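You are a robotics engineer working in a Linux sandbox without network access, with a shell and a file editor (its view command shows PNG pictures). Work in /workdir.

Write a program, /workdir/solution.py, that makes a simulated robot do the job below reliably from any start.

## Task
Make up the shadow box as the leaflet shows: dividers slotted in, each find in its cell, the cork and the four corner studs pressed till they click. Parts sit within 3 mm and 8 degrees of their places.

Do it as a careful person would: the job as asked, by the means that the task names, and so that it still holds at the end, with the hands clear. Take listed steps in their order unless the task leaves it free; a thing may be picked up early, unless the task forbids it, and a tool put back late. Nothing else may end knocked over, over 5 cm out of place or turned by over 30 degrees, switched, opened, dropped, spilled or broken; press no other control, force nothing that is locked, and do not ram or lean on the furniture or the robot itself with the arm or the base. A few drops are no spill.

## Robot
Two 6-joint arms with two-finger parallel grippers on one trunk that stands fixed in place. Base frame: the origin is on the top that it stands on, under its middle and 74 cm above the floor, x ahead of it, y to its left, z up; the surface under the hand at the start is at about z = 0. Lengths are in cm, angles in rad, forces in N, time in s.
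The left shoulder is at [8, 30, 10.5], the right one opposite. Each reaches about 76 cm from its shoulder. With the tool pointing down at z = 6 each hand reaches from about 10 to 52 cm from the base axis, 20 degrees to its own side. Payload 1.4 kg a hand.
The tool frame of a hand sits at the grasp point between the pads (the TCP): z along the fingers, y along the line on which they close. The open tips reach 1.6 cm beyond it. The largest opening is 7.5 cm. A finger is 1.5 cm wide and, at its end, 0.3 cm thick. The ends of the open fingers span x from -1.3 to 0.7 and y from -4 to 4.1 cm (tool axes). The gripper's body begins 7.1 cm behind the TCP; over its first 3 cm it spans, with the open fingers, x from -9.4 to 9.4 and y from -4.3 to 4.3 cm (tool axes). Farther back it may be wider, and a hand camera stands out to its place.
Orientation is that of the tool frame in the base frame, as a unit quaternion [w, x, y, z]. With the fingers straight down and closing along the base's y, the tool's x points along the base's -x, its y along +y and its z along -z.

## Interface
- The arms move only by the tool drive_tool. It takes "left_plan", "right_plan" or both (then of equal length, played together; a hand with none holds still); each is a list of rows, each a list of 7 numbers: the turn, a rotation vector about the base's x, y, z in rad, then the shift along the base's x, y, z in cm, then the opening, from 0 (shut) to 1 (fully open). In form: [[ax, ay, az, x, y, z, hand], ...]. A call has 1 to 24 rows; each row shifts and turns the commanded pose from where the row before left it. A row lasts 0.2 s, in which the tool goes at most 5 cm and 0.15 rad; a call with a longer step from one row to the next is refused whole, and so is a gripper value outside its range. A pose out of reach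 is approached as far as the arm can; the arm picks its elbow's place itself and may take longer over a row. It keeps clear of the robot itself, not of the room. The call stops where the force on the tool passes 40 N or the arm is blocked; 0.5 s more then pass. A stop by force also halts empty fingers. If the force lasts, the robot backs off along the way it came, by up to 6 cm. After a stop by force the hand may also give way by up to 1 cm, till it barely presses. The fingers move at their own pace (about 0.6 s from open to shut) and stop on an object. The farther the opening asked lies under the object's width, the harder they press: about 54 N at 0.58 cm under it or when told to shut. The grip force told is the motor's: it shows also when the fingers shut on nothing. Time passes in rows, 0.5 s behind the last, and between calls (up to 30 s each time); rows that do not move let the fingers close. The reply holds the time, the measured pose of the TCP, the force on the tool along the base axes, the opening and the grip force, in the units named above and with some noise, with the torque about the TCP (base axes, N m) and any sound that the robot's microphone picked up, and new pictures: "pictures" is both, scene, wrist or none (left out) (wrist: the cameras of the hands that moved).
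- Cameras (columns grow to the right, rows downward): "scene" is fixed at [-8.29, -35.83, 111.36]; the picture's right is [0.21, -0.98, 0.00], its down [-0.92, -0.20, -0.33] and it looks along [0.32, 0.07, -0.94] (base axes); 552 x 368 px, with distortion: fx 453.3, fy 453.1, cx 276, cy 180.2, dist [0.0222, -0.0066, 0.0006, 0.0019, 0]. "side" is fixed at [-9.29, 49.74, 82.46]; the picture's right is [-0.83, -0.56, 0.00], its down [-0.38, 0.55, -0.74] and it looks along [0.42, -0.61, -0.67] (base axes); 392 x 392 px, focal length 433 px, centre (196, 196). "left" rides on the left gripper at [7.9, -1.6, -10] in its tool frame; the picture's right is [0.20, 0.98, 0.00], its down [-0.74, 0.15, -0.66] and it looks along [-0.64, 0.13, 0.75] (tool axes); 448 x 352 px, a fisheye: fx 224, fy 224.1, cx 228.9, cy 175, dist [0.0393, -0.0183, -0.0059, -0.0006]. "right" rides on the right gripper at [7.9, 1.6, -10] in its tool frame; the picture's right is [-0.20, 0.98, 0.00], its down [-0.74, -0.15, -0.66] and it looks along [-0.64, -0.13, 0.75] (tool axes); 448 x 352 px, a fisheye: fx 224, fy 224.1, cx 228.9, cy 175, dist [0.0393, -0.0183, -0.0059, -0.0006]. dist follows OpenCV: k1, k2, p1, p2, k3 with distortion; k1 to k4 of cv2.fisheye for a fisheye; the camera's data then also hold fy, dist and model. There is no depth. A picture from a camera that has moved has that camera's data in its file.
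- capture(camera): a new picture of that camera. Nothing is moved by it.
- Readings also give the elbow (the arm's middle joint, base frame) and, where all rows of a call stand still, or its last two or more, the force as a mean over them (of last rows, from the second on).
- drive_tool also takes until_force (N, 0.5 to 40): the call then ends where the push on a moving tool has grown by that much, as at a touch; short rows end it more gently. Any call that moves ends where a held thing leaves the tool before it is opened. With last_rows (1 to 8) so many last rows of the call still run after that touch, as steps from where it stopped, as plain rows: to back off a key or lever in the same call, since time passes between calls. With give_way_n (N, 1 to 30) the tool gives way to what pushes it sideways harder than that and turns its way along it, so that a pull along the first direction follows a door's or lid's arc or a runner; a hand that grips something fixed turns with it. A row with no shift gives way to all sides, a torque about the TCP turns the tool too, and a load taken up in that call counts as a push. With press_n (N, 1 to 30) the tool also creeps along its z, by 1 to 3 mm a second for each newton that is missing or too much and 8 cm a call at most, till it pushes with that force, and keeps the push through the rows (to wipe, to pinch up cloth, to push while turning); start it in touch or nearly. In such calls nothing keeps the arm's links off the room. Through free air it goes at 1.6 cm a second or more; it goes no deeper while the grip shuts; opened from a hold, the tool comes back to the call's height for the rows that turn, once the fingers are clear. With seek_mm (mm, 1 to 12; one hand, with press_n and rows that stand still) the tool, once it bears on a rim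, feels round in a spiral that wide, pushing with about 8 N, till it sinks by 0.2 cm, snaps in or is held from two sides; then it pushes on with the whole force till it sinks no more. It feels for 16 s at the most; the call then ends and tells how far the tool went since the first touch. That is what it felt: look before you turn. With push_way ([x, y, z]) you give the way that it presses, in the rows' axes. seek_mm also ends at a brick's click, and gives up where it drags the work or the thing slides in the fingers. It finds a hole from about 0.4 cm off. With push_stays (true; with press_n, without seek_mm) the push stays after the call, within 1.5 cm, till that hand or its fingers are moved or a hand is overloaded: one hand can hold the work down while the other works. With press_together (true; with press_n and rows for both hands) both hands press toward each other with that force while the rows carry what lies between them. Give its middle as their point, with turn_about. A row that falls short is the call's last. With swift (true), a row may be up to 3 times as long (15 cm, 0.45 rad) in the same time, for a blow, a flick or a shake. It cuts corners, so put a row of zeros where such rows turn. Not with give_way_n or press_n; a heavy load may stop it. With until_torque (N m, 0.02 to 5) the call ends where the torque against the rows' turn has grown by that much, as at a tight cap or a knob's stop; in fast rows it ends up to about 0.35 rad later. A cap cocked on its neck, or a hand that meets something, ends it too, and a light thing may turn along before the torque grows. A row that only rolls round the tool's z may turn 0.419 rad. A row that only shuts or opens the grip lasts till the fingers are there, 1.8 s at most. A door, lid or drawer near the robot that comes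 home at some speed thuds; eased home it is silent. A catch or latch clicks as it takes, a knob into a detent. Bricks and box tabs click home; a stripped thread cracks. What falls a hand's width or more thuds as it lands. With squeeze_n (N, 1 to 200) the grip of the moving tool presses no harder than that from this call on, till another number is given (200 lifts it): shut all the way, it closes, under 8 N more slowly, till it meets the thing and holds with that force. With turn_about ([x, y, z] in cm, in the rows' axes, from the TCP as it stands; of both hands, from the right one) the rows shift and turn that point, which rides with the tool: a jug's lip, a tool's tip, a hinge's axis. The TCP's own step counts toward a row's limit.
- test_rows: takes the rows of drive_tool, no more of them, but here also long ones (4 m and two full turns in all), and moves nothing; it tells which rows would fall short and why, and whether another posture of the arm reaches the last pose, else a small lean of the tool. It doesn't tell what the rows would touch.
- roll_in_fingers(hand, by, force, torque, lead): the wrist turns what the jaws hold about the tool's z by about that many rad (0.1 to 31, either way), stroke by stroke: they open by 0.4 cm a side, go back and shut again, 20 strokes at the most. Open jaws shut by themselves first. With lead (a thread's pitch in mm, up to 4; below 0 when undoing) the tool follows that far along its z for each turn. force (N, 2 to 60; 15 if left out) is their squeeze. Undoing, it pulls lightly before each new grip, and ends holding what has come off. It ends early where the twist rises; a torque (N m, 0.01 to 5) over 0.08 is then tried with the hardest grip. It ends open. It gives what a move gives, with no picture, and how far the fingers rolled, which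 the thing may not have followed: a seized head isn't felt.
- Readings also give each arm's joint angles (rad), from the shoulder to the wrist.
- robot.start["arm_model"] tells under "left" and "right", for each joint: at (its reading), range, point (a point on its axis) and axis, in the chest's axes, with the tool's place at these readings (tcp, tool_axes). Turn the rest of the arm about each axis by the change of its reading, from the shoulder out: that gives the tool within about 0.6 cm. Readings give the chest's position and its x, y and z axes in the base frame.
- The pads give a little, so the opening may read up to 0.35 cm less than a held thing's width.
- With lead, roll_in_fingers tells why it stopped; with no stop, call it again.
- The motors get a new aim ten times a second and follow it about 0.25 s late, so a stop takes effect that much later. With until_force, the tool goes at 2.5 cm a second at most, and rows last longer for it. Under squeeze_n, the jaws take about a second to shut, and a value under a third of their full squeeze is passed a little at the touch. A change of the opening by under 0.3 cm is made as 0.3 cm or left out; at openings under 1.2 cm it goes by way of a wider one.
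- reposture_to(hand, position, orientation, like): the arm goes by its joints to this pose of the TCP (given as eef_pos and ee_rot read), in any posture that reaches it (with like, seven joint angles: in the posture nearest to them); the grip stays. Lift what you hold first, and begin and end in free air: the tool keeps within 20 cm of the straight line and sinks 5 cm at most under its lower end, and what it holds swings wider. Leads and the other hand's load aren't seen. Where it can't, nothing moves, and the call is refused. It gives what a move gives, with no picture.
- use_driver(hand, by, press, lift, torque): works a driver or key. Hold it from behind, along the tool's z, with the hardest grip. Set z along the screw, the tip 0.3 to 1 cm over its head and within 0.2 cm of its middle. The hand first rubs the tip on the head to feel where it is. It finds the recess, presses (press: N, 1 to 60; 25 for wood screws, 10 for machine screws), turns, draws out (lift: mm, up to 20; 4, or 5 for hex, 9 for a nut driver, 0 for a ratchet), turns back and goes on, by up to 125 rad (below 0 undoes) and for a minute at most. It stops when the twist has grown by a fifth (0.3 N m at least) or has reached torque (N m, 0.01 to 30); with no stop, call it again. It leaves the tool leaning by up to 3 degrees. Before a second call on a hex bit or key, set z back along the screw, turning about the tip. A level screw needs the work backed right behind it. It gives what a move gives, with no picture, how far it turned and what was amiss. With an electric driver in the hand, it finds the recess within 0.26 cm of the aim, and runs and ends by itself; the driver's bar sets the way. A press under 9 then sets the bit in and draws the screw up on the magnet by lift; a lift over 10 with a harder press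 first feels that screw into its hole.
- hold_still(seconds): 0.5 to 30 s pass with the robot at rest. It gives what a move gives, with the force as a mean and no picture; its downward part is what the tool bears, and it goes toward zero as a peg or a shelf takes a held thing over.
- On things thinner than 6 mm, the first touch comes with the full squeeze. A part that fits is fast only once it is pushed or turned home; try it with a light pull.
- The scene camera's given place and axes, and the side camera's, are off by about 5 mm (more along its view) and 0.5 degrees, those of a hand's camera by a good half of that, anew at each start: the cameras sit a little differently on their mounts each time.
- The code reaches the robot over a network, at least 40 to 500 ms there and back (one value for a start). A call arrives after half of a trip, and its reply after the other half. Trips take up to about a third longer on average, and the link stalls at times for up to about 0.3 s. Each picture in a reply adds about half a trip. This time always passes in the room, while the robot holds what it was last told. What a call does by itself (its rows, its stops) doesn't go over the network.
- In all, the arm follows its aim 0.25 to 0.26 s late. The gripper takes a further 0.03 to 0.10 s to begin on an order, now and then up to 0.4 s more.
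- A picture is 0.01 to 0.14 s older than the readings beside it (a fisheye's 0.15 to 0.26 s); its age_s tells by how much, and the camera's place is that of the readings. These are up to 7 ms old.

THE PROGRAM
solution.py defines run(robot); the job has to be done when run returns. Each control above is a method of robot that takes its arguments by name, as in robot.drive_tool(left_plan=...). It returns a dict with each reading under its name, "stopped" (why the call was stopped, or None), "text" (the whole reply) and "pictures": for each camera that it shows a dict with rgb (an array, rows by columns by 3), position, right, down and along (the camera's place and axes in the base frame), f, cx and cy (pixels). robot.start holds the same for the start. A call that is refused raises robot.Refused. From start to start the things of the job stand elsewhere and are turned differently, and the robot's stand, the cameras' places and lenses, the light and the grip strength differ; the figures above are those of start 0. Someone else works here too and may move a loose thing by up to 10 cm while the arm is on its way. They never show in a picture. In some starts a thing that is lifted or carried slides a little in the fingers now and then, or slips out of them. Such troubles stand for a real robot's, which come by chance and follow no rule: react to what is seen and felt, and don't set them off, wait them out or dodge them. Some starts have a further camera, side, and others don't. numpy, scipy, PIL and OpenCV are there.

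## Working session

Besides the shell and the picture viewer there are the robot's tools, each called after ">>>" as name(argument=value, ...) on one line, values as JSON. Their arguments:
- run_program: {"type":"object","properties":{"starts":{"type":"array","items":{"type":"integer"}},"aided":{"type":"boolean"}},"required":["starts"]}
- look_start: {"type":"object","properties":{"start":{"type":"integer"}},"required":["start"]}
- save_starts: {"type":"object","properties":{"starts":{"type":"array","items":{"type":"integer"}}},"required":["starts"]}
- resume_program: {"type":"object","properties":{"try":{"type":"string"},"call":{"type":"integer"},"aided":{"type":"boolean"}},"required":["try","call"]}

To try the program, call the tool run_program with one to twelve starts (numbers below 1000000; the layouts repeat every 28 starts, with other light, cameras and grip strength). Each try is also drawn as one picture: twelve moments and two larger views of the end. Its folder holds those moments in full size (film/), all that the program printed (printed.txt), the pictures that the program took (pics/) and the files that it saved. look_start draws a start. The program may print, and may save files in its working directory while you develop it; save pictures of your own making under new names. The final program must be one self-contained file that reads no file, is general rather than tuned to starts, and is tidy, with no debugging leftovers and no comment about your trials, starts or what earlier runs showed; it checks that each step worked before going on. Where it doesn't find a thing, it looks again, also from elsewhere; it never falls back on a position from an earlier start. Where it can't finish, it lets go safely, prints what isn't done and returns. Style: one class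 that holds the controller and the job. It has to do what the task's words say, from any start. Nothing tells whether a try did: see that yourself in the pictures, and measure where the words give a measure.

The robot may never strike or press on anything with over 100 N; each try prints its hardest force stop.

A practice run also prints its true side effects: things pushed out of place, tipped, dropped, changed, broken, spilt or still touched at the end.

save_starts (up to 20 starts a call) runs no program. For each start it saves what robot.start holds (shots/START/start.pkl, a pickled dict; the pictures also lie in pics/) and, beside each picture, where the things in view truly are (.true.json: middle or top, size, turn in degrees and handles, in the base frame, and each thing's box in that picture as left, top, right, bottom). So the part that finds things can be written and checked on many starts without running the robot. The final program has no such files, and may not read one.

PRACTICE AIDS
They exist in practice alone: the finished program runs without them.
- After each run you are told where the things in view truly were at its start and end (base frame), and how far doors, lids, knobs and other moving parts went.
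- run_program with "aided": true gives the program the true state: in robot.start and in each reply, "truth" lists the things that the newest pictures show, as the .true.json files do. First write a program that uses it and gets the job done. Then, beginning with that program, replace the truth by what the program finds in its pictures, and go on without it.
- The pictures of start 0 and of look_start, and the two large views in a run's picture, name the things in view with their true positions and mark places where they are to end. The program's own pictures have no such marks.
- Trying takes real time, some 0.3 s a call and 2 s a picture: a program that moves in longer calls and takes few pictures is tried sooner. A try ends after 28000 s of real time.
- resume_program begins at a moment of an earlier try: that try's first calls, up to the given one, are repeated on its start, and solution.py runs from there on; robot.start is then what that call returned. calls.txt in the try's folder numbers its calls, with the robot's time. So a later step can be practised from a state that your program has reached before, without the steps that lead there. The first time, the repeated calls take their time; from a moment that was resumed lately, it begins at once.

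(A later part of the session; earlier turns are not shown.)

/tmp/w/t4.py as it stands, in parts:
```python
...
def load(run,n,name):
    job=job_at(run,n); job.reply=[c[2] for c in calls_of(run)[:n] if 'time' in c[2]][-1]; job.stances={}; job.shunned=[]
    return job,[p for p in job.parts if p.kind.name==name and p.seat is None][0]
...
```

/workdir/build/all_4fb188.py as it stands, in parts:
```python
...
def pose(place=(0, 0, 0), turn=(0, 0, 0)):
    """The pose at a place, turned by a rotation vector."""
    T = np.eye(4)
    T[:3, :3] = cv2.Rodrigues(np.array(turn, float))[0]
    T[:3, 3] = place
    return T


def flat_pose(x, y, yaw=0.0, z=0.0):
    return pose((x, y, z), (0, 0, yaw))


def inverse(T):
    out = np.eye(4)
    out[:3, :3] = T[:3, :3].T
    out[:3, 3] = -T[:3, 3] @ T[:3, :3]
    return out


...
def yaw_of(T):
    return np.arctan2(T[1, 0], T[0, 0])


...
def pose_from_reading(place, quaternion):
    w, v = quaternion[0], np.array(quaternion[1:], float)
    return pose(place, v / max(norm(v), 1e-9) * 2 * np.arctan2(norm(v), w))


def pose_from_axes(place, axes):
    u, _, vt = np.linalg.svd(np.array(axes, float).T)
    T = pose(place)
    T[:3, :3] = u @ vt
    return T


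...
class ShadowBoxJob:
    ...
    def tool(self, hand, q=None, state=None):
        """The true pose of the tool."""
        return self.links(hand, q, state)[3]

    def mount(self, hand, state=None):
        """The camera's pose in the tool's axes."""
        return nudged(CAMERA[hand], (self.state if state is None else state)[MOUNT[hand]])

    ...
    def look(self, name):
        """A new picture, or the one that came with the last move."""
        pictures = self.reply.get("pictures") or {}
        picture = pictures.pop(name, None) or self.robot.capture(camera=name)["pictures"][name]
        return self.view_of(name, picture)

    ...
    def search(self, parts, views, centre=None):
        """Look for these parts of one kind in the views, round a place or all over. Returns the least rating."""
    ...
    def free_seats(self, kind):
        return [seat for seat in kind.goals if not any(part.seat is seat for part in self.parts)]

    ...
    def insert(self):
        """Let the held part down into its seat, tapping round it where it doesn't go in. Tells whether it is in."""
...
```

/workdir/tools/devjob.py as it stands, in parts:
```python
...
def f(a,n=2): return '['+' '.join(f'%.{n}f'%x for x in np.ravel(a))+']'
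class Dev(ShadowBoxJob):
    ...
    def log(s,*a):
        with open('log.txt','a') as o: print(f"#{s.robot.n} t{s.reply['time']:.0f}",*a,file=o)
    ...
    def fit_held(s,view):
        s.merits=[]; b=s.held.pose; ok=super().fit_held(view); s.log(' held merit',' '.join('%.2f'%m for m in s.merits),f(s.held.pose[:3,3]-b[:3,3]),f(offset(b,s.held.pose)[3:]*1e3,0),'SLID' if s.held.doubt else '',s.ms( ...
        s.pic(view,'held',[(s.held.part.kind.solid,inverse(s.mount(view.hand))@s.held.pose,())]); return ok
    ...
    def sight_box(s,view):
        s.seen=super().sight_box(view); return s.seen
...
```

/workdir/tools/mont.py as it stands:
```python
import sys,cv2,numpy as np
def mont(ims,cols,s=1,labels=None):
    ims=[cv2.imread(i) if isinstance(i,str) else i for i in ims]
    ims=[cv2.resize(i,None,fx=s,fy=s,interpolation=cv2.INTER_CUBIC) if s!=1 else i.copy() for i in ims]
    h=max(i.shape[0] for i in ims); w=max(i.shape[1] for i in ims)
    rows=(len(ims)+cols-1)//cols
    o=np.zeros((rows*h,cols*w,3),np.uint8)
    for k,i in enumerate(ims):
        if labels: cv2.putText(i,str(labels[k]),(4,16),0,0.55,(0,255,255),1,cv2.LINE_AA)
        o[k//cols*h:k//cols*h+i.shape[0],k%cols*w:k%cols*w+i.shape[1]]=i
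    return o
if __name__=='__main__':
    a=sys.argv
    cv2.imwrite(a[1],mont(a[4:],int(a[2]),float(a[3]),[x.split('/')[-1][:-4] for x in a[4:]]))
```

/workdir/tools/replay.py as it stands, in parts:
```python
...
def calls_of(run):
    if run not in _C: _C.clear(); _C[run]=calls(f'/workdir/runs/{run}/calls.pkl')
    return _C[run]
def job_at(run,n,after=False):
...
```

```bash
cd /workdir; P=runs/037_start244/pics; python - <<'E'
import sys; sys.path.insert(0,'/workdir/tools')
from mont import *
P='/workdir/runs/037_start244/pics/'
ns=['595_right','600_right','603_right','608_right','619_right','657_right']
ims=[cv2.imread(P+n+'.png')[::-1,::-1][60:300,110:350].copy() for n in ns]
cv2.imwrite('/workdir/v/a.png',mont(ims,3,1.6,ns))
E
awk '$1>=528 && $1<=600 {printf "%s:%s:%s ", $1,$2,substr($4,1,4)}' runs/037_start244/calls.txt; awk '{n=substr($1,2)+0; if (n>=513) print}' runs/038_start244/log.txt | cut -c1-140 | head -70
```

```text
528:931.0:driv 529:932.2:driv 530:933.4:driv 531:934.7:driv 532:935.5:driv 533:936.3:driv 534:937.7:driv 535:939.9:test 536:944.7:driv 537:946.8:driv 538:948.6:driv 539:950.0:driv 540:951.9:driv 541:953.8:driv 542:955.6:driv 543:956.8:driv 544:958.4:driv 545:958.8:test 546:964.2:driv 547:966.3:driv 548:968.7:driv 549:968.8:capt 550:970.9:driv 551:972.9:driv 552:973.0:capt 553:975.3:driv 554:976.9:driv 555:981.7:driv 556:981.8:capt 557:983.8:driv 558:985.4:driv 559:990.2:driv 560:991.6:driv 561:993.3:driv 562:994.9:driv 563:996.1:driv 564:997.3:driv 565:998.7:driv 566:1001.6:driv 567:1001.7:capt 568:1003.1:driv 569:1005.0:driv 570:1006.8:driv 571:1008.6:driv 572:1009.8:driv 573:1011.4:driv 574:1013.0:driv 575:1014.6:driv 576:1015.8:driv 577:1017.1:driv 578:1018.5:driv 579:1021.3:driv 580:1022.5:driv 581:1024.3:driv 582:1025.6:driv 583:1027.2:driv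 584:1028.8:driv 585:1030.4:driv 586:1031.6:driv 587:1032.8:driv 588:1034.2:driv 589:1037.0:driv 590:1038.4:driv 591:1040.2:driv 592:1042.0:driv 593:1043.2:driv 594:1044.8:driv 595:1046.4:driv 596:1048.2:driv 597:1049.5:driv 598:1050.9:driv 599:1052.3:driv 600:1055.1:driv #513 t875  glide rise  err [-0.20 0.01 -0.38] F [-0 0 -0] 
#513 t875  box share 0.90 n 259 [-0.07 -0.14 -0.05] [-5 -1 7]
#513 t875 SEATED corner stud rating 0.65 share 0.65 n 11 [0.01 0.10 0.00] [-1 -0 -0]
#513 t875 PLAN corner stud right lean 20  cost 4.9 w1.2/3.2 lead 0 gap 19.7 from [42 9] to [15 -26] 
#515 t882  measure corner stud 0.97 [0.06 0.11 0.03 0.00]
#517 t886  settle True n 2 err [0.10 0.13 0.12] 
#518 t887  glide feel_table  err [0.10 0.02 0.49] F [1 3 2] 
#519 t888  glide feel_table  err [0.09 0.03 0.93] F [2 4 3] 
#519 t888  table -0.07
#524 t897  settle True n 5 err [0.00 -0.11 -0.17] 
#525 t898  close True 1.18 57.0 [0.02 -0.00 0.09]
#526 t900  glide rise  err [-0.01 0.04 0.17] F [-4 -8 -2] 
#526 t900  held merit 0.92 [-0.06 -0.00 -0.02] [-0 -0 -0]  
#526 t900 pick True
#529 t908  box share 0.78 n 201 [0.12 -0.01 -0.23] [-6 -9 -1]
#529 t908  held merit 0.87 [0.02 -0.00 0.01] [0 0 -0]  
#530 t910  settle True n 1 err [-0.12 -0.02 0.12] miss [0.07 0.10 1.13] 5
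#531 t910  box share 0.77 n 180 [0.04 0.02 -0.19] [-5 -7 -1]
#531 t910  held merit 0.66 [-0.05 -0.01 -0.02] [-0 -0 -0]  miss [0.02 0.14 1.13] 5
#533 t914  settle True n 2 err [-0.03 -0.02 -0.07] miss [0.01 0.04 0.79] 2
#534 t915  glide lower_to  err [-0.05 0.01 0.34] F [2 -1 6] miss [0.05 0.03 0.15] 0
#535 t917  glide press 6 err [0.17 -0.06 0.17] F [1 -2 13] miss [-0.11 -0.05 0.02] 1
#536 t918 drive True None ['heard: snap']
#536 t918  glide press 12 err [0.23 -0.17 0.04] F [1 -1 18] miss [-0.25 -0.03 -0.11] 3
#537 t920  glide press 1 err [0.04 0.02 0.23] F [1 -3 7] miss [0.04 -0.03 0.08] -1
#538 t922   fasten -> True True
#538 t922 insert True miss [0.03 -0.01 0.11] -2
#539 t922  glide ease  err [-0.03 0.04 -0.07] F [0 1 1] 
#541 t925  glide rise  err [-0.14 -0.00 -0.37] F [0 1 -0] 
#541 t925  box share 0.77 n 184 [0.03 0.01 -0.22] [-4 -9 -0]
#541 t925 SEATED corner stud rating 0.89 share 0.89 n 16 [0.03 0.05 0.00] [-1 0 0]
#541 t925 FINAL
#542 t925  box share 0.79 n 188 [0.03 -0.01 -0.20] [-4 -8 -1]
#542 t925 SEATED long divider rating 0.86 share 0.86 n 51 [0.00 -0.06 0.00] [2 -6 -2]
#542 t925 SEATED short divider rating 0.85 share 0.85 n 11 [0.00 -0.08 -0.00] [4 -0 -2]
#542 t925 SEATED short divider rating 0.77 share 0.77 n 34 [0.00 -0.03 -0.00] [12 -0 -0]
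#542 t925 SEATED short divider rating 0.88 share 0.88 n 39 [0.00 -0.01 0.00] [12 0 -5]
#542 t925 SEATED cork rating 0.89 share 0.89 n 31 [0.02 -0.01 0.01] [20 13 -0]
#542 t925 SEATED teal spool rating 0.86 share 0.86 n 100 [-0.00 -0.00 -0.01] [4 -6 0]
#542 t925 UNSEEN red spool rating 0.00 share 0.00 n 0 [0.00 0.00 0.00] [0 0 0]
#542 t925 UNSEEN small bead rating 0.00 share 0.00 n 0 [0.00 0.00 0.00] [0 0 0]
#542 t925 SEATED small cog rating 0.93 share 0.93 n 39 [0.04 0.06 0.01] [19 -4 30]
#542 t925 SEATED thimble rating 0.85 share 0.85 n 35 [0.09 -0.06 -0.01] [-6 5 0]
#542 t925 SEATED domino rating 0.99 share 0.99 n 93 [0.04 0.05 0.02] [18 22 -5]
#542 t925 SEATED mask rating 0.76 share 0.76 n 105 [-0.02 0.09 0.01] [4 -0 -13]
#542 t925 UNSEEN corner stud rating 0.00 share 0.00 n 0 [0.00 0.00 0.00] [0 0 0]
#542 t925 UNSEEN corner stud rating 0.00 share 0.00 n 0 [0.00 0.00 0.00] [0 0 0]
#542 t925 SEATED corner stud rating 0.83 share 0.83 n 15 [0.03 0.02 0.00] [-1 0 0]
#542 t925 UNSEEN corner stud rating 0.00 share 0.00 n 0 [0.00 0.00 0.00] [0 0 0]
#544 t929  box share 0.87 n 302 [-0.00 -0.09 -0.05] [-6 0 3]
#544 t929 SEATED red spool rating 0.87 share 0.87 n 101 [0.05 -0.00 -0.01] [20 -1 0]
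#544 t929 SEATED small bead rating 0.74 share 0.74 n 23 [-0.04 -0.04 0.01] [-2 6 0]
#544 t929 SEATED corner stud rating 0.67 share 0.67 n 12 [-0.19 -0.13 -0.02] [1 -1 -0]
#544 t929 SEATED corner stud rating 1.00 share 1.00 n 17 [-0.01 0.04 0.00] [-0 -1 0]
#544 t929 UNSEEN corner stud rating 0.00 share 0.00 n 0 [0.00 0.00 0.00] [0 0 0]
#546 t934  box share 0.87 n 231 [-0.04 0.16 0.07] [-6 4 1]
#546 t934 UNSEEN corner stud rating 0.00 share 0.00 n 0 [0.00 0.00 0.00] [0 0 0]
#548 t938  box share 0.85 n 256 [0.05 0.09 0.03] [-4 6 -7]
#548 t938 UNSEEN corner stud rating 0.00 share 0.00 n 0 [0.00 0.00 0.00] [0 0 0]
#550 t943  box share 0.82 n 250 [0.03 -0.08 -0.10] [-3 -4 -3]
#550 t943 UNSEEN corner stud rating 0.00 share 0.00 n 0 [0.00 0.00 0.00] [0 0 0]
#555 t955  box share 0.84 n 309 [0.12 -0.04 0.30] [-4 -5 -0]
#555 t955 SEATED corner stud rating 0.91 share 0.91 n 29 [0.00 0.02 0.01] [13 -6 -0]
#558 t963 cpu 106.592942 mem 279300
```

View /workdir/v/a.png

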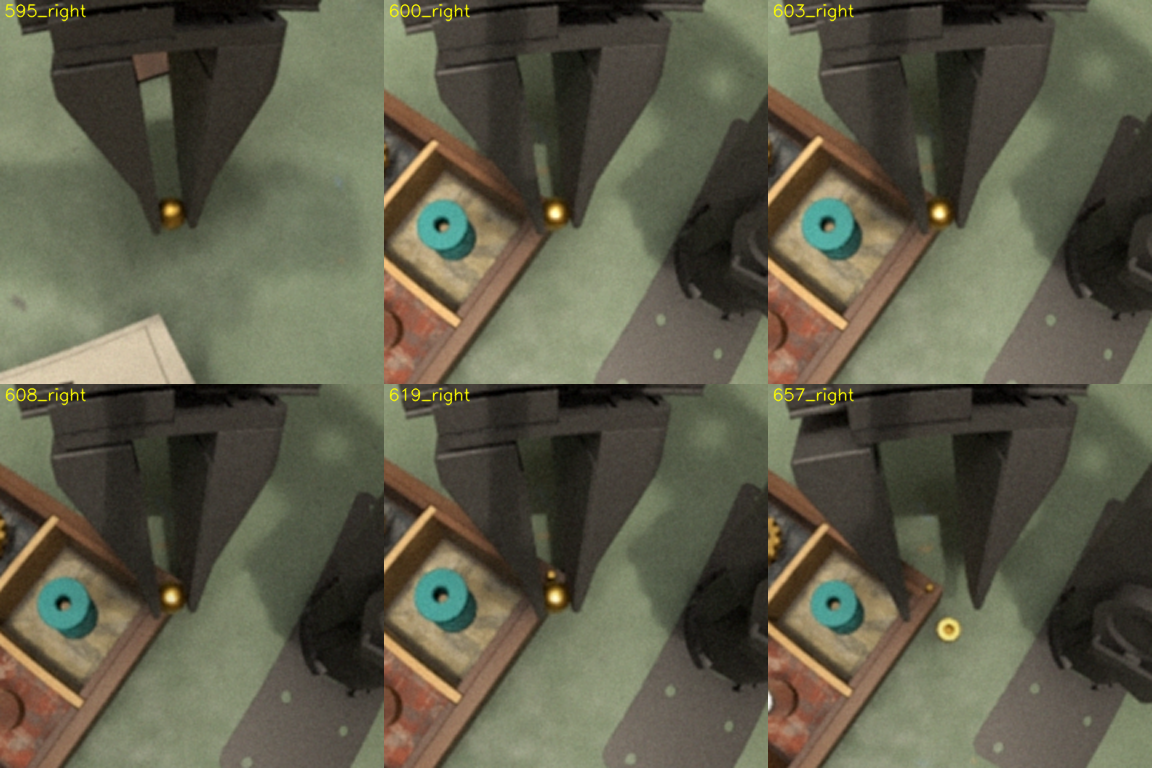

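```bash
cd /workdir; cat src/q_put.py
```

```text
    # ---- putting in

    def match_held(self, view, spread, steps):
        """The held part's best fit in a picture, starting from each [shift, turn] about the spot where it is pinched."""
        held, kind = self.held, self.held.part.kind
        eye = inverse(self.mount(held.hand))
        expected, tool = eye @ held.pose, inverse(held.pose)
        brightness = np.median(sample(view.image, project(view.lens, apply(expected, kind.face))[None]))
        bare = Record(image=view.image * np.float32(np.clip(60 / (brightness + 1), 1, 3)), tones=view.tones, lens=view.lens,
                      clear=np.full_like(view.clear, 255))
        fingers = [(fingers_model(held.width - 0.1), eye)]
        pinch = flat_pose(*apply(tool, (0, 0, 1))[:2], np.arctan2(-tool[0, 1], tool[1, 1]), kind.band[1] - 0.4)

        def moved(step):
            return nudged(pinch, step) @ inverse(pinch)

        _, J = linearised(lambda step: offset(np.eye(4), moved(step)), np.zeros(6))
        spread = J @ np.diag(np.array(spread) ** 2) @ J.T
        fits = [fit(bare, kind.solid, expected, spread, (2.5, 2, 1.5, 1.5), expected @ moved(step), fingers) for step in steps]
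        for found in fits:
            found.shift = norm(offset(expected @ pinch, found.pose @ pinch)[:3])
            found.merit = found.share * (0.4 + 0.6 * looks_like(kind, bare, found.pose)) - 0.1 * found.shift
        return max(fits, key=lambda each: each.merit)

    def fit_held(self, view):
        """Correct the held part's pose in the tool's axes by a picture, also where it has slid in the fingers."""
        held, kind = self.held, self.held.part.kind
        yaw = 0.01 if kind.period == np.pi else 0.04 if kind.period else 1e-4
        found = self.match_held(view, [0.2, 0.03, 0.01, 0.006, 0.012, yaw], [(x, 0, 0, 0, 0, 0) for x in np.linspace(-0.5, 0.5, 9)])
        if found.shift > 0.22 or found.merit < 0.6:
            steps = [(x, 0, z, 0, pitch / kind.radius, 0) for x in np.linspace(-0.9, 0.9, 7) for z in (0.3, 0.1, -0.1, -0.35, -0.6)
                     for pitch in ((-0.3, 0, 0.3) if kind.racked else (0,))]
            slid = self.match_held(view, [0.4, 0.03, 0.3, 0.01, 0.15 if kind.racked else 0.04, yaw], steps)
            if slid.merit > max(0.6, found.merit + (0.15 if found.shift < 0.22 else -0.05)) and max(slid.shift, found.shift) > 0.22:
                found, held.doubt = slid, 0.3
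        if found.merit > min(0.6, 0.35 + found.shift / 3):
            held.pose = self.mount(held.hand) @ found.pose
            if kind.pressed and found.shift > 0.6:
                held.taps = len(TAPS)  # too near the pads' edge to be pressed; it has to be taken anew

    def sight_box(self, view):
        """The box's pose as this picture shows it, even if it was moved; None where it doesn't show."""
        def fitted(shift, turn):
            others = [(part.kind.solid, inverse(view.camera) @ part.pose) for part in self.parts
                      if part.seat is None and part.pose is not None and shift < 1]
            if self.held:
                others.append((self.held.part.kind.solid, inverse(self.mount(view.hand)) @ self.held.pose))
            self.covariance[BOX_STATE, BOX_STATE] += np.diag([shift, shift, turn, 0]) ** 2
            return self.fit_box(view, others)

        found = fitted(0.05, 0.003)
        if found.share < 0.76:
            covariance = self.covariance.copy()
            elsewhere = fitted(4, 0.1)
            if elsewhere.good and elsewhere.share > found.share + 0.08:
                self.learn([elsewhere.clue])
                view.camera = self.camera(view.hand, view.q)
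                found = fitted(0.2, 0.02)
            else:
                self.covariance = covariance
        if not found.good:
            return None
        self.learn([found.clue])
        view.camera = self.camera(view.hand, view.q)
        return view.camera @ found.pose

    def find_box_again(self, hand):
        """Look for the box from other places. Tells whether it was found."""
        for q in self.box_views(hand, 4):
            view = self.look_from(hand, q)
            if view and self.sight_box(view) is not None:
                return True
        return False

    def stance_with_load(self, where):
        """The best way for the hand to stand with the held part at this pose, or None."""
        return self.stance(self.held.hand, self.held.part, where, Record(width=self.held.width, pose=inverse(self.held.pose)))

    def deliver(self, goal):
        """Carry the held part to its goal in the box, put it in and let go. Tells whether it is in."""
        held, hand, kind = self.held, self.held.hand, self.held.part.kind
        for _ in range(8):
            expected = self.box()
            stance = self.stance_with_load(expected @ goal) if self.holding() and held.taps < len(TAPS) else None
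            if stance is None:
                return False
            view = self.hover(hand, stance)
            if view is None or not self.holding():
                continue
            held.seat, held.opening, held.box = goal @ stance.spin, stance.opening, self.sight_box(view)
            if held.box is None and not self.find_box_again(hand):
                return False
            if held.box is not None and norm(offset(expected @ held.seat, self.box() @ held.seat)[:2]) < 1.5:
                self.fit_held(view)
                if self.insert() or self.clicked:
                    self.let_go(stance.opening)
                    held.part.seat, held.part.home = goal, bool(self.clicked) or not kind.pressed
                    return True
                self.ease(hand)
                self.rise(hand)
                if kind.racked:
                    self.square_up()
                if norm(offset(expected, self.box())[:2]) > 1.5:
                    held.taps = 0
                elif not kind.racked or held.taps > 2:
                    self.shun(hand, stance, 2)
                    return False
        return False

    def tool_at(self, height, aside=(0, 0)):
        """The tool's pose with the held part this high over its seat, and aside of it along the fingers' width and across."""
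        T = self.held.box @ self.held.seat @ inverse(self.held.pose)
        return shifted(T, apply(flat_pose(0, 0, yaw_of(T)), (*aside, height)))

    def miss(self):
        """How far the held part lies from its seat, in the seat's axes."""
        return offset(self.held.box @ self.held.seat, self.tool(self.held.hand) @ self.held.pose)

    def look_closely(self):
        """Measure the box and the held part anew. Returns how much that changes the tool's goal."""
        view, before = self.look(self.held.hand), self.tool_at(0)
        self.held.box = self.sight_box(view)
        if self.held.box is None or not self.holding():
            return np.inf
        self.fit_held(view)
        return norm(offset(before, self.tool_at(0))[:3])

    def lower_to(self, height, aside):
        return self.glide(self.held.hand, self.tool_at(max(height - self.held.doubt, -0.45), aside), step=0.3, still=1)

    def insert(self):
        """Let the held part down into its seat, tapping round it where it doesn't go in. Tells whether it is in."""
        held, hand, kind = self.held, self.held.hand, self.held.part.kind
        depth, lever, shallow = kind.entry - held.seat[2, 3], kind.radius * kind.racked, kind.shallow
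        for _ in range(3):
            change = self.look_closely() if self.settle(hand, self.tool_at(depth + 0.45 + held.doubt), 0.3, lever) else np.inf
            if change > 1.5:
                return False
            if change < 0.3:
                break
        while held.taps < len(TAPS):
            aside, slack, went_in = TAPS[held.taps] * (2 if kind.pressed else 1), 0.015 * held.taps, False
            held.taps += 1
            if not (self.settle(hand, self.tool_at(depth + 0.3 + held.doubt, aside), kind.play, lever)
                    and self.lower_to(depth - 0.75, aside)):
                return False
            entered, height = depth - (0.33 if kind.racked else 0.28 if kind.pressed else min(0.15, depth / 2)), self.miss()[2]
            if kind.racked and (height > depth - 0.55 or self.reply[hand + "_force"][2] > 3):
                self.lower_to(depth - 0.4, aside)
                self.wiggle(0.25 + slack)
                self.lower_to(depth - 0.75, aside)
                entered = np.clip(height - 0.2, depth - 0.62, entered)
            elif (slack or shallow) and height > entered and not self.clicked:
                self.wiggle(0.25 + slack)
            touch, excess = self.tool(hand), self.miss()[2] - entered - slack
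            if excess > (0.35 if shallow else 0.18 if kind.pressed else 0) and not self.clicked:
                self.bear_on(self.miss()[2] - depth)
            elif kind.pressed:
                self.press(touch, hard=excess < 0)
                if self.clicked is not None:
                    return self.fasten(touch)
                went_in = excess < 0 and self.miss()[2] > -0.6
                if not went_in and self.tool(hand)[2, 3] < touch[2, 3] - 0.2:
                    held.taps = len(TAPS)  # it has slid in the fingers and has to be taken anew
            else:
                went_in = self.work_in(aside, 0.2 + slack + held.doubt + 0.25 * shallow, min(0.5, depth / 4))
                if kind.racked or (went_in and not shallow and norm(self.miss()[:2]) < 0.45):
                    return went_in
                self.ease(hand)
            if self.look_closely() > 1.5:
                return False
            if went_in and norm(self.miss()[:2]) < (0.5 if kind.pressed else 0.14 + slack if shallow else 0.3):
                return not kind.pressed or self.fasten(touch)
        return False

    def work_in(self, aside, enough, enough_if_firm):
        """Push the held part down till it stops, and wiggle it where that is too soon. Tells whether it got low enough."""
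        for push in (3, 5, 7):
            before = np.inf
            while 0.05 < self.miss()[2] < before - 0.45:
                before = self.miss()[2]
                if not self.glide(self.held.hand, self.tool_at(max(before - 0.8, -0.45), aside), push, step=0.5, still=1):
                    return False
            stop = self.miss()[2]
            if stop > enough and push < 7:
                self.wiggle(0.3)
            if self.miss()[2] < enough or (push == 3 and stop - 0.07 < self.miss()[2] < enough_if_firm):
                return True
        return False

    def wiggle(self, radius):
        """Circle the held part round where it is aimed at, and turn it to and fro unless it is round."""
        hand, twist = self.held.hand, 0.06 * radius * (self.held.part.kind.period > 1)
        centre, place = self.aim[hand], pose(self.aim[hand][:3, 3])
        circling = [place @ flat_pose(radius * np.cos(angle), radius * np.sin(angle), twist * np.sin(1.5 * angle)) @ inverse(place) @ centre
                    for angle in np.linspace(0, 4 * np.pi, 19)]
        self.drive(hand, [*circling, centre], still=1)

    def bear_on(self, excess):
        """Correct a slid part's pose along the camera's line of sight, as it touches what it seems to lie above by excess."""
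        held = self.held
        if abs(excess) < 3 * held.doubt:
            sight = (inverse(held.pose) @ self.mount(held.hand))[:3, 3]
            held.pose, held.doubt = held.pose @ pose(-excess * sight / sight[2]), 0.0

    def press(self, touch, hard=True):
        """Press the held part on from the tool's pose at the first touch, harder and harder till it clicks, then only lightly."""
        hand, T = self.held.hand, raised(touch, -0.3)
        for push in (6, 12, 18, 21.5, 25, 29) if hard else (6, 12, 18):
            if self.clicked or not self.glide(hand, T, push, step=0.6, still=1):
                break
        self.glide(hand, T, 1, step=0.8)

    def fasten(self, touch):
        """Open the fingers round a pressed part; while it isn't home then, grip it anew where it stands and press again."""
        hand = self.held.hand
        for higher in (0.2, 0.3, 0.1, None):
            self.drive(hand, grip=self.held.opening, still=2)
            if self.clicked or higher is None or not self.settle(hand, raised(touch, higher), 0.1, upright=1):
                return True
            self.drive(hand, grip=0, still=2)
            self.press(raised(touch, higher))

    def ease(self, hand):
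        """Take back the push on the tool."""
        self.glide(hand, self.tool(hand), step=1.5)

    def let_go(self, opening):
        """Ease the push, open the fingers and leave upward. Returns where the part was left."""
        hand = self.held.hand
        self.ease(hand)
        where = self.tool(hand) @ self.held.pose
        self.drive(hand, grip=opening, still=1)
        self.held = None
        self.rise(hand, step=1.0, still=1, picture=True)
        return where

    def over_table(self, target=None):
        """Take the held part over the target, then over one free spot after another. Yields its pose there, the stance and a view."""
        held, hand = self.held, self.held.hand
        spots, here = self.free_spots(held.part), self.tool(hand) @ held.pose
        strain = (norm(spots - SHOULDER[hand][:2], axis=1) - 33) ** 2 / 4 + norm(spots - here[:2, 3], axis=1)
        turns = np.arange(0, held.part.kind.period + 0.01, np.pi / 4)
        for where in [target] * (target is not None) + [flat_pose(*spots[i], yaw) for i in np.argsort(strain)[:40:2] for yaw in turns]:
            stance = self.room_round(held.part, where) > 1.7 and self.stance_with_load(where)
            view = stance and self.hover(hand, stance)
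            if not self.holding():
                return
            if view:
                yield where @ stance.spin, stance, view

    def square_up(self):
        """Press the held divider on the table, which turns it back where it has pivoted in the fingers, and feel how high it is held."""
        hand = self.held.hand
        for where, _, _ in self.over_table():
            T = where @ inverse(self.held.pose)
            pressed = self.settle(hand, raised(T, 2.0), 0.3) and self.glide(hand, T, 13, step=0.4, still=2)
            self.ease(hand)
            height = self.feel_table(hand, T) if pressed else None
            self.rise(hand)
            if height is not None:
                self.held.doubt = 0.4
                return self.bear_on(height)

    def set_down(self, target=None):
        """Set the held part down on the table, at the target or else at a free spot. Tells whether it stands there."""
        held, hand = self.held, self.held.hand
        for where, stance, view in self.over_table(target):
            self.fit_held(view)
            if self.feel_table(hand, where @ inverse(held.pose)) is not None:
                held.part.pose = levelled(self.let_go(stance.opening))
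                return True
            self.rise(hand)
        return False
```

```bash
cd /workdir; cat > /tmp/w/t40.py <<'E'
import sys; sys.path.insert(0,'/workdir/tools')
from replay import *
from devjob import f
import json
from scipy.spatial.transform import Rotation as R
def feed(job,run,name,opening):
    d=json.load(open(f'/workdir/runs/{run}/pics/{name}.json')); hand=name.split('_')[1]
    d['rgb']=cv2.imread(f'/workdir/runs/{run}/pics/{name}.png')[...,::-1].copy()
    C=pose_from_axes(d['position'],[d[a] for a in('right','down','along')]); T=C@inverse(job.given[hand])
    job.reply={**job.reply,hand+'_eef_pos':T[:3,3].tolist(),hand+'_ee_rot':np.roll(R.from_matrix(T[:3,:3]).as_quat(),1).tolist(),hand+'_opening':opening,'pictures':{hand:d}}
def given(job,C):
    job.given={}
    for h in HANDS:
        r=C[0][2]; p=r['pictures'][h]; job.given[h]=inverse(pose_from_reading(r[h+'_eef_pos'],r[h+'_ee_rot']))@pose_from_axes(p['position'],[p[a] for a in('right','down','along')])
if __name__=='__main__':
    run='038_start244'; C=calls_of(run); job=job_at(run,530); job.reply=C[529][2]; given(job,C)
    held=job.held; goal=job.free_seats(held.part.kind)[0]; held.seat=goal
    for nm in ['595','598','600','603','608','619']:
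        feed(job,'037_start244',nm+'_right',1.18); v=job.look('right')
        if nm!='595': held.box=job.sight_box(v)
        b=held.pose; job.fit_held(v)
        print(nm,'held',f(held.pose[:3,3]),'doubt',held.doubt,end=' ')
        if nm!='595':
            T=job.tool('right'); P=T@held.pose; G=held.box@goal; print('tool',f(T[:3,3]),'box',f(held.box[:3,3]),'%.1f'%(yaw_of(held.box)/DEG),'miss',f(flat_pose(0,0,-yaw_of(T))[:3,:3]@(P[:3,3]-G[:3,3])),end='')
        print()
E
python /tmp/w/t40.py; grep -n "stud" src/*.py | cut -c1-220
cat > /tmp/w/t41.py <<'E'
import glob,re
n=0;m=0
for fn in sorted(glob.glob('/workdir/runs/0[23][0-9]_*/log.txt')):
    if fn.split('/')[-2]<'026': continue
    L=open(fn).read().split('\n'); kind=None; seg=[]
    for l in L:
        p=re.search(r'PLAN (.*) (left|right) lean',l)
        if p: kind=p.group(1); seg=[]
        seg.append(l)
        if 'fasten ->' in l and kind=='corner stud':
            n+=1
            first=[i for i,x in enumerate(seg) if 'snap' in x]; relax=[i for i,x in enumerate(seg) if 'glide press 1 ' in x]
            if not first or first[0]>relax[0]:
                m+=1
                out=[]
                for x in seg[relax[0]-1:]:
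                    if 'held merit' in x: out.append('look'+x.split('miss')[-1].rsplit(' ',1)[0]+(' SLID' if 'SLID' in x else ''))
                    if 'glide press 1 ' in x: out.append('p1'+x.split('miss')[-1].rsplit(' ',1)[0])
                    if 'snap' in x: out.append('SNAP')
                    if 'lower_to' in x: out.append('tap')
                print(fn.split('/')[-2],' '.join(out)[:230],l.split('->')[1])
print(n,m)
E
python /tmp/w/t41.py
```

```text
595 held [-0.36 -0.00 1.70] doubt 0.0 
598 held [-0.79 -0.01 1.44] doubt 0.3 tool [15.66 -26.14 7.59] box [22.32 -13.76 -0.16] -90.7 miss [-0.45 0.01 2.86]
600 held [-0.79 -0.01 1.44] doubt 0.3 tool [15.10 -25.80 6.00] box [22.30 -13.73 -0.13] -90.7 miss [0.14 0.19 1.25]
603 held [-0.79 -0.01 1.44] doubt 0.3 tool [15.43 -25.71 5.42] box [22.34 -13.62 -0.13] -90.4 miss [0.01 0.01 0.71]
608 held [-0.79 -0.01 1.44] doubt 0.3 tool [15.35 -25.49 5.42] box [22.29 -13.65 -0.17] -90.4 miss [0.23 -0.15 0.69]
619 held [-0.79 -0.02 1.44] doubt 0.3 tool [15.04 -25.34 4.90] box [22.20 -13.54 -0.13] -90.3 miss [0.47 -0.01 0.14]
src/a_geometry.py:1:"""Make up the shadow box: slot in the dividers, set each find in its cell, press in the cork and the studs.
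src/e_things.py:191:    kind_of("corner stud", STUD, ((0.5, 0.17), (1.35, 0.38)), [flat_pose(*pin, 0, RIM) for pin in CORNER_PINS], 3.7, (0.15, 0.6),
029_start117 p1 [-0.04 0.01 0.03] look [-0.01 0.00 0.04] SNAP  True True
029_start119 p1 [-0.04 0.06 -0.05] look [-0.10 0.06 -0.04] SNAP  True True
029_start121 p1 [-0.05 0.07 -0.02] look [-0.09 -0.01 -0.02] SNAP  True True
029_start124 p1 [0.29 -0.12 -0.14] look [0.14 -0.19 -0.13] tap p1 [0.21 -0.29 -0.09] look [0.06 -0.21 -0.09] p1 [-0.06 -0.21 0.35] p1 [0.19 -0.26 0.08] p1 [-0.02 -0.18 0.25]  True None
031_start152 p1 [-0.13 -0.04 -0.08] look [-0.14 -0.07 -0.03] SNAP  True True
031_start155 p1 [-0.24 -0.06 -0.08] look [-0.21 -0.02 -0.06] SNAP  True True
032_start158 p1 [-0.04 -0.02 0.04] look [-0.08 -0.02 0.06] SNAP  True True
032_start158 p1 [-0.05 0.04 -0.09] look [-0.09 0.05 -0.05] SNAP  True True
032_start161 p1 [-0.07 0.07 -0.03] look [0.03 -0.02 0.01] SNAP  True True
032_start173 p1 [-0.02 0.07 0.04] look [-0.01 -0.03 0.04] SNAP  True True
032_start174 p1 [-0.00 -0.03 0.00] look [0.02 -0.01 0.04] SNAP  True True
032_start177 p1 [-0.01 -0.04 0.12] look [0.03 -0.01 0.16]  True NoneTraceback (most recent call last):
  File "/tmp/w/t41.py", line 16, in <module>
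    for x in seg[relax[0]-1:]:
                 ~~~~~^^^
IndexError: list index out of range
```

```bash
cd /workdir; cat > /tmp/w/t42.py <<'E'
exec(open('/tmp/w/t40.py').read().split("if __name__")[0])
run='038_start244'; C=calls_of(run); job=job_at(run,530); job.reply=C[529][2]; given(job,C)
held=job.held; print('start',f(held.pose[:3,3]))
old=job.match_held
def mh(view,spread,steps):
    r=old(view,spread,steps); P=job.mount('right')@r.pose; s=held.pose[:3,3]-job.mount('right')[:3,3]; s/=norm(s); d=P[:3,3]-held.pose[:3,3]
    print('   merit %.2f share %.2f n %d shift %.2f'%(r.merit,r.share,r.count,r.shift),f(P[:3,3]),'along %.2f across %.2f'%(d@s,norm(d-s*(d@s)))); return r
job.match_held=mh
p0=None
for nm in ['595','598','600','603','608','619']:
    feed(job,'037_start244',nm+'_right',1.18); v=job.look('right'); print(nm)
    if p0 is not None: held.pose=p0
    job.fit_held(v)
    if p0 is None: p0=held.pose
E
python /tmp/w/t42.py; sed -n 1,146p src/d_vision.py
```

```text
start [-0.36 0.00 1.70]
595
   merit 0.92 share 0.92 n 12 shift 0.01 [-0.36 -0.00 1.70] along 0.00 across 0.01
598
   merit 0.75 share 0.80 n 9 shift 0.50 [-0.83 -0.00 1.53] along 0.14 across 0.48
   merit 0.75 share 0.80 n 9 shift 0.50 [-0.79 -0.01 1.45] along 0.05 across 0.49
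600
   merit 0.75 share 0.75 n 9 shift 0.01 [-0.37 -0.01 1.70] along 0.00 across 0.01
603
   merit 0.58 share 0.58 n 7 shift 0.01 [-0.37 -0.00 1.69] along 0.00 across 0.01
   merit 0.66 share 0.67 n 8 shift 0.06 [-0.40 -0.01 1.65] along -0.02 across 0.06
608
   merit 0.71 share 0.71 n 10 shift 0.01 [-0.38 -0.00 1.69] along 0.00 across 0.01
619
   merit 0.78 share 0.79 n 11 shift 0.03 [-0.39 0.00 1.69] along 0.01 across 0.03
# --------------------------------------------------------------------------------------------- vision

def lens_of(picture):
    return (picture["f"], picture.get("fy", picture["f"]), picture["cx"], picture["cy"],
            tuple(picture.get("dist", [0] * 5)), picture.get("model") == "fisheye", picture["rgb"].shape[:2])


def project(lens, points):
    """The pixels of points given in the camera's axes."""
    fx, fy, cx, cy, k, fisheye, _ = lens
    x, y, z = np.moveaxis(points, -1, 0)
    if fisheye:
        radius = np.hypot(x, y) + 1e-12
        angle = np.arctan2(radius, z)
        scale = angle * np.polyval([*k[::-1], 1], np.minimum(angle, 1.2) ** 2) / radius
        return np.stack([x * scale * fx + cx, y * scale * fy + cy], -1)
    x, y = x / np.maximum(z, 1e-3), y / np.maximum(z, 1e-3)
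    square = np.minimum(x * x + y * y, 1)
    scale = np.polyval([k[4], k[1], k[0], 1], square) + 2 * k[2] * np.clip(y, -1, 1) + 2 * k[3] * np.clip(x, -1, 1)
    return np.stack([(x * scale + k[3] * square) * fx + cx, (y * scale + k[2] * square) * fy + cy], -1)


@lru_cache(maxsize=8)
def pixel_rays(lens):
    """The unit ray of every pixel, in the camera's axes."""
    fx, fy, cx, cy, _, fisheye, shape = lens
    pixels = np.indices(shape)[::-1].transpose(1, 2, 0)
    plane = (pixels - (cx, cy)) / (fx, fy)
    for _ in range(8):
        radius = norm(plane, axis=2, keepdims=True)
        rays = np.dstack([plane * np.sinc(radius / np.pi), np.cos(radius)] if fisheye else [plane, np.ones(shape)])
        plane = plane + (pixels - project(lens, rays)) / (fx, fy)
    return (rays / norm(rays, axis=2, keepdims=True)).astype(np.float32)


def sample(image, pixels, outside=0.0):
    """The image's values at pixels of shape (rows, columns, 2)."""
    return cv2.remap(image, pixels.astype(np.float32), None, cv2.INTER_LINEAR, borderValue=(outside,) * 3)


def edge_strength(image, pixels, normals, reach, drawn):
    """Steps along the normals, and how strong an edge, or a light stroke, lies at each of them."""
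    steps = np.arange(-reach - 2, reach + 2.01, 0.5)
    across = pixels[:, None] + normals[:, None] * steps[:, None]
    along = (normals[:, ::-1] * (-1, 1))[:, None] * 0.8
    colour = sum(cv2.remap(image, (across + side * along).astype(np.float32), None, cv2.INTER_CUBIC,
                           borderMode=cv2.BORDER_REPLICATE) for side in (-1, 0, 1)) / 3
    if drawn:
        change = np.maximum(gaussian_filter1d(colour, 1.5, axis=1) - gaussian_filter1d(colour, 3.0, axis=1), 0) * 2
    else:
        change = gaussian_filter1d(colour, 1.0 if reach < 4 else 2.0, axis=1, order=1) * 2
    return steps, norm(change, axis=2) / (colour.mean((1, 2))[:, None] + 40)


def seen_edges(view, solid, T, others=()):
    """The edge points of the model at pose T in the camera's axes that show, their pixels and their normals."""
    eye = inverse(T)[:3, 3]
    edges = edges_of(solid, eye)
    edges = edges[~hides(solid, eye, edges[:, :3])]
    points = apply(T, edges[:, :3])
    pixels = project(view.lens, points)
    tangents = (project(view.lens, points + 0.01 * edges[:, 3:] @ T[:3, :3].T) - pixels) * 100
    length = norm(tangents, axis=1)
    keep = (length * norm(points, axis=1) > 0.25 * view.lens[0]) & (sample(view.clear, pixels[None])[0] > 200)
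    for other, where in [*others, *[(thing, T @ seat) for thing, seat in solid.contents]]:
        back = inverse(where)
        keep &= ~hides(other, back[:3, 3], apply(back, points), 0.12)
    return edges[keep, :3], pixels[keep], (tangents[:, ::-1] * (1, -1) / (length[:, None] + 1e-9))[keep]


def match_edges(view, pixels, normals, reach, drawn=False):
    """For each edge point: how far along its normal the picture's edge lies, and how much that counts."""
    steps, strength = edge_strength(view.image, pixels, normals, reach, drawn)
    before, here, after = strength[:, :-2], strength[:, 1:-1], strength[:, 2:]
    steps = steps[1:-1]
    merit = ((here >= before) & (here > after) & (abs(steps) <= reach)) * here ** 0.7 * np.exp(-0.5 * (steps / reach) ** 2)
    best = np.arange(len(pixels)), merit.argmax(1)
    fraction = 0.25 * (before[best] - after[best]) / np.minimum(before[best] - 2 * here[best] + after[best], -1e-9)
    weight = np.minimum(1, here[best] / 0.15) * (merit[best] > 0) * (here[best] > 0.035)
    return steps[best[1]] + np.clip(fraction, -0.25, 0.25), weight


def edge_jacobian(lens, T, points, normals):
    """How the points move along their normals with a [shift, turn] of the model."""
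    moved = project(lens, apply(T, points[None] + np.r_[np.zeros((1, 3)), np.eye(3) * 1e-3][:, None]))
    slope = ((moved[1:] - moved[0]) * normals).sum(2).T * 1e3
    return np.c_[slope, np.cross(points, slope)]


def fit(view, solid, expected, spread, reaches, start=None, others=()):
    """Fit the model's pose in the camera's axes to the picture's edges.

    It is expected with the given spread (standard deviations or a covariance of [shift, turn]). Returns the
    pose, the information that the picture holds on it, and the share of its edge points that were found.
    """
    T = expected if start is None else start
    prior = np.diag(np.array(spread, float) ** -2) if np.ndim(spread) == 1 else np.linalg.inv(spread)
    result = Record(pose=T, information=np.zeros((6, 6)), share=0.0, count=0)
    for reach in reaches:
        points, pixels, normals = seen_edges(view, solid, T, others)
        if len(points) < 8:
            break
        misses, weight = match_edges(view, pixels, normals, reach, solid.drawn)
        J = edge_jacobian(view.lens, T, points, normals)
        scale, step = max(0.35, reach / 4), np.zeros(6)
        for turn in range(5):
            robust = weight ** 2 / (1 + ((misses - J @ step) / (scale if turn else 3 * scale)) ** 2) / (2 * scale) ** 2
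            information = J.T @ (J * robust[:, None])
            step = np.linalg.solve(information + prior, J.T @ (robust * misses) - prior @ offset(expected, T))
        T = nudged(T, step)
        found = (abs(misses - J @ step) < 0.7) * np.minimum(1, 2 * weight)
        result = Record(pose=T, information=information, share=found.mean(), count=found.sum())
    return result


def edge_field(view, drawn):
    """The direction of edges, or of light strokes, as (cos, sin) of twice its angle; it fades where they are weak."""
    smooth = np.log(cv2.GaussianBlur(view.image, (0, 0), 0.8) + 20)
    if drawn:
        xx, xy, yy = (cv2.Sobel(smooth.mean(2), -1, *order) / -4 for order in ((2, 0), (1, 1), (0, 2)))
        scale = (xx + yy > 0) / (np.hypot(xx - yy, 2 * xy) + 0.08)
    else:
        dx, dy = cv2.Sobel(smooth, -1, 1, 0) / 8, cv2.Sobel(smooth, -1, 0, 1) / 8
        xx, xy, yy = (dx * dx).sum(2), (dx * dy).sum(2), (dy * dy).sum(2)
        scale = 1 / (xx + yy + 0.006)
    return (np.dstack([xx - yy, 2 * xy]) * (scale * (view.clear > 200))[..., None]).astype(np.float32)


def scan(view, solid, T, reach, turns=(0,), spacing=0.3, others=()):
    """Poses of the model, shifted in its plane by up to reach and turned, that suit the edges; the best first."""
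    field = cv2.GaussianBlur(edge_field(view, solid.drawn), (0, 0), 0.25 * spacing * view.lens[0] / norm(T[:3, 3]))
    steps = np.arange(-round(reach / spacing), round(reach / spacing) + 1) * spacing
    shifts = np.stack(np.meshgrid(steps, steps, [0]), -1).reshape(-1, 3)
    found = []
    for turn in turns:
        points, _, normals = seen_edges(view, solid, T @ flat_pose(0, 0, turn), others)
        if len(points) >= 8:
            some = np.linspace(0, len(points) - 1, min(250, len(points))).astype(int)
            pixels = project(view.lens, apply(T, apply(flat_pose(0, 0, turn), points[some]) + shifts[:, None]))
            x, y = normals[some].T
            score = (sample(field, pixels) * np.c_[x * x - y * y, 2 * x * y]).sum(2).mean(1).reshape(len(steps), -1)
            peaks = np.flatnonzero(score >= cv2.dilate(score, np.ones((3, 3), np.uint8)))
            found += [(score.flat[peak], T @ flat_pose(*shifts[peak, :2], turn)) for peak in peaks]
    return [where for _, where in sorted(found, key=lambda pair: -pair[0])]
```

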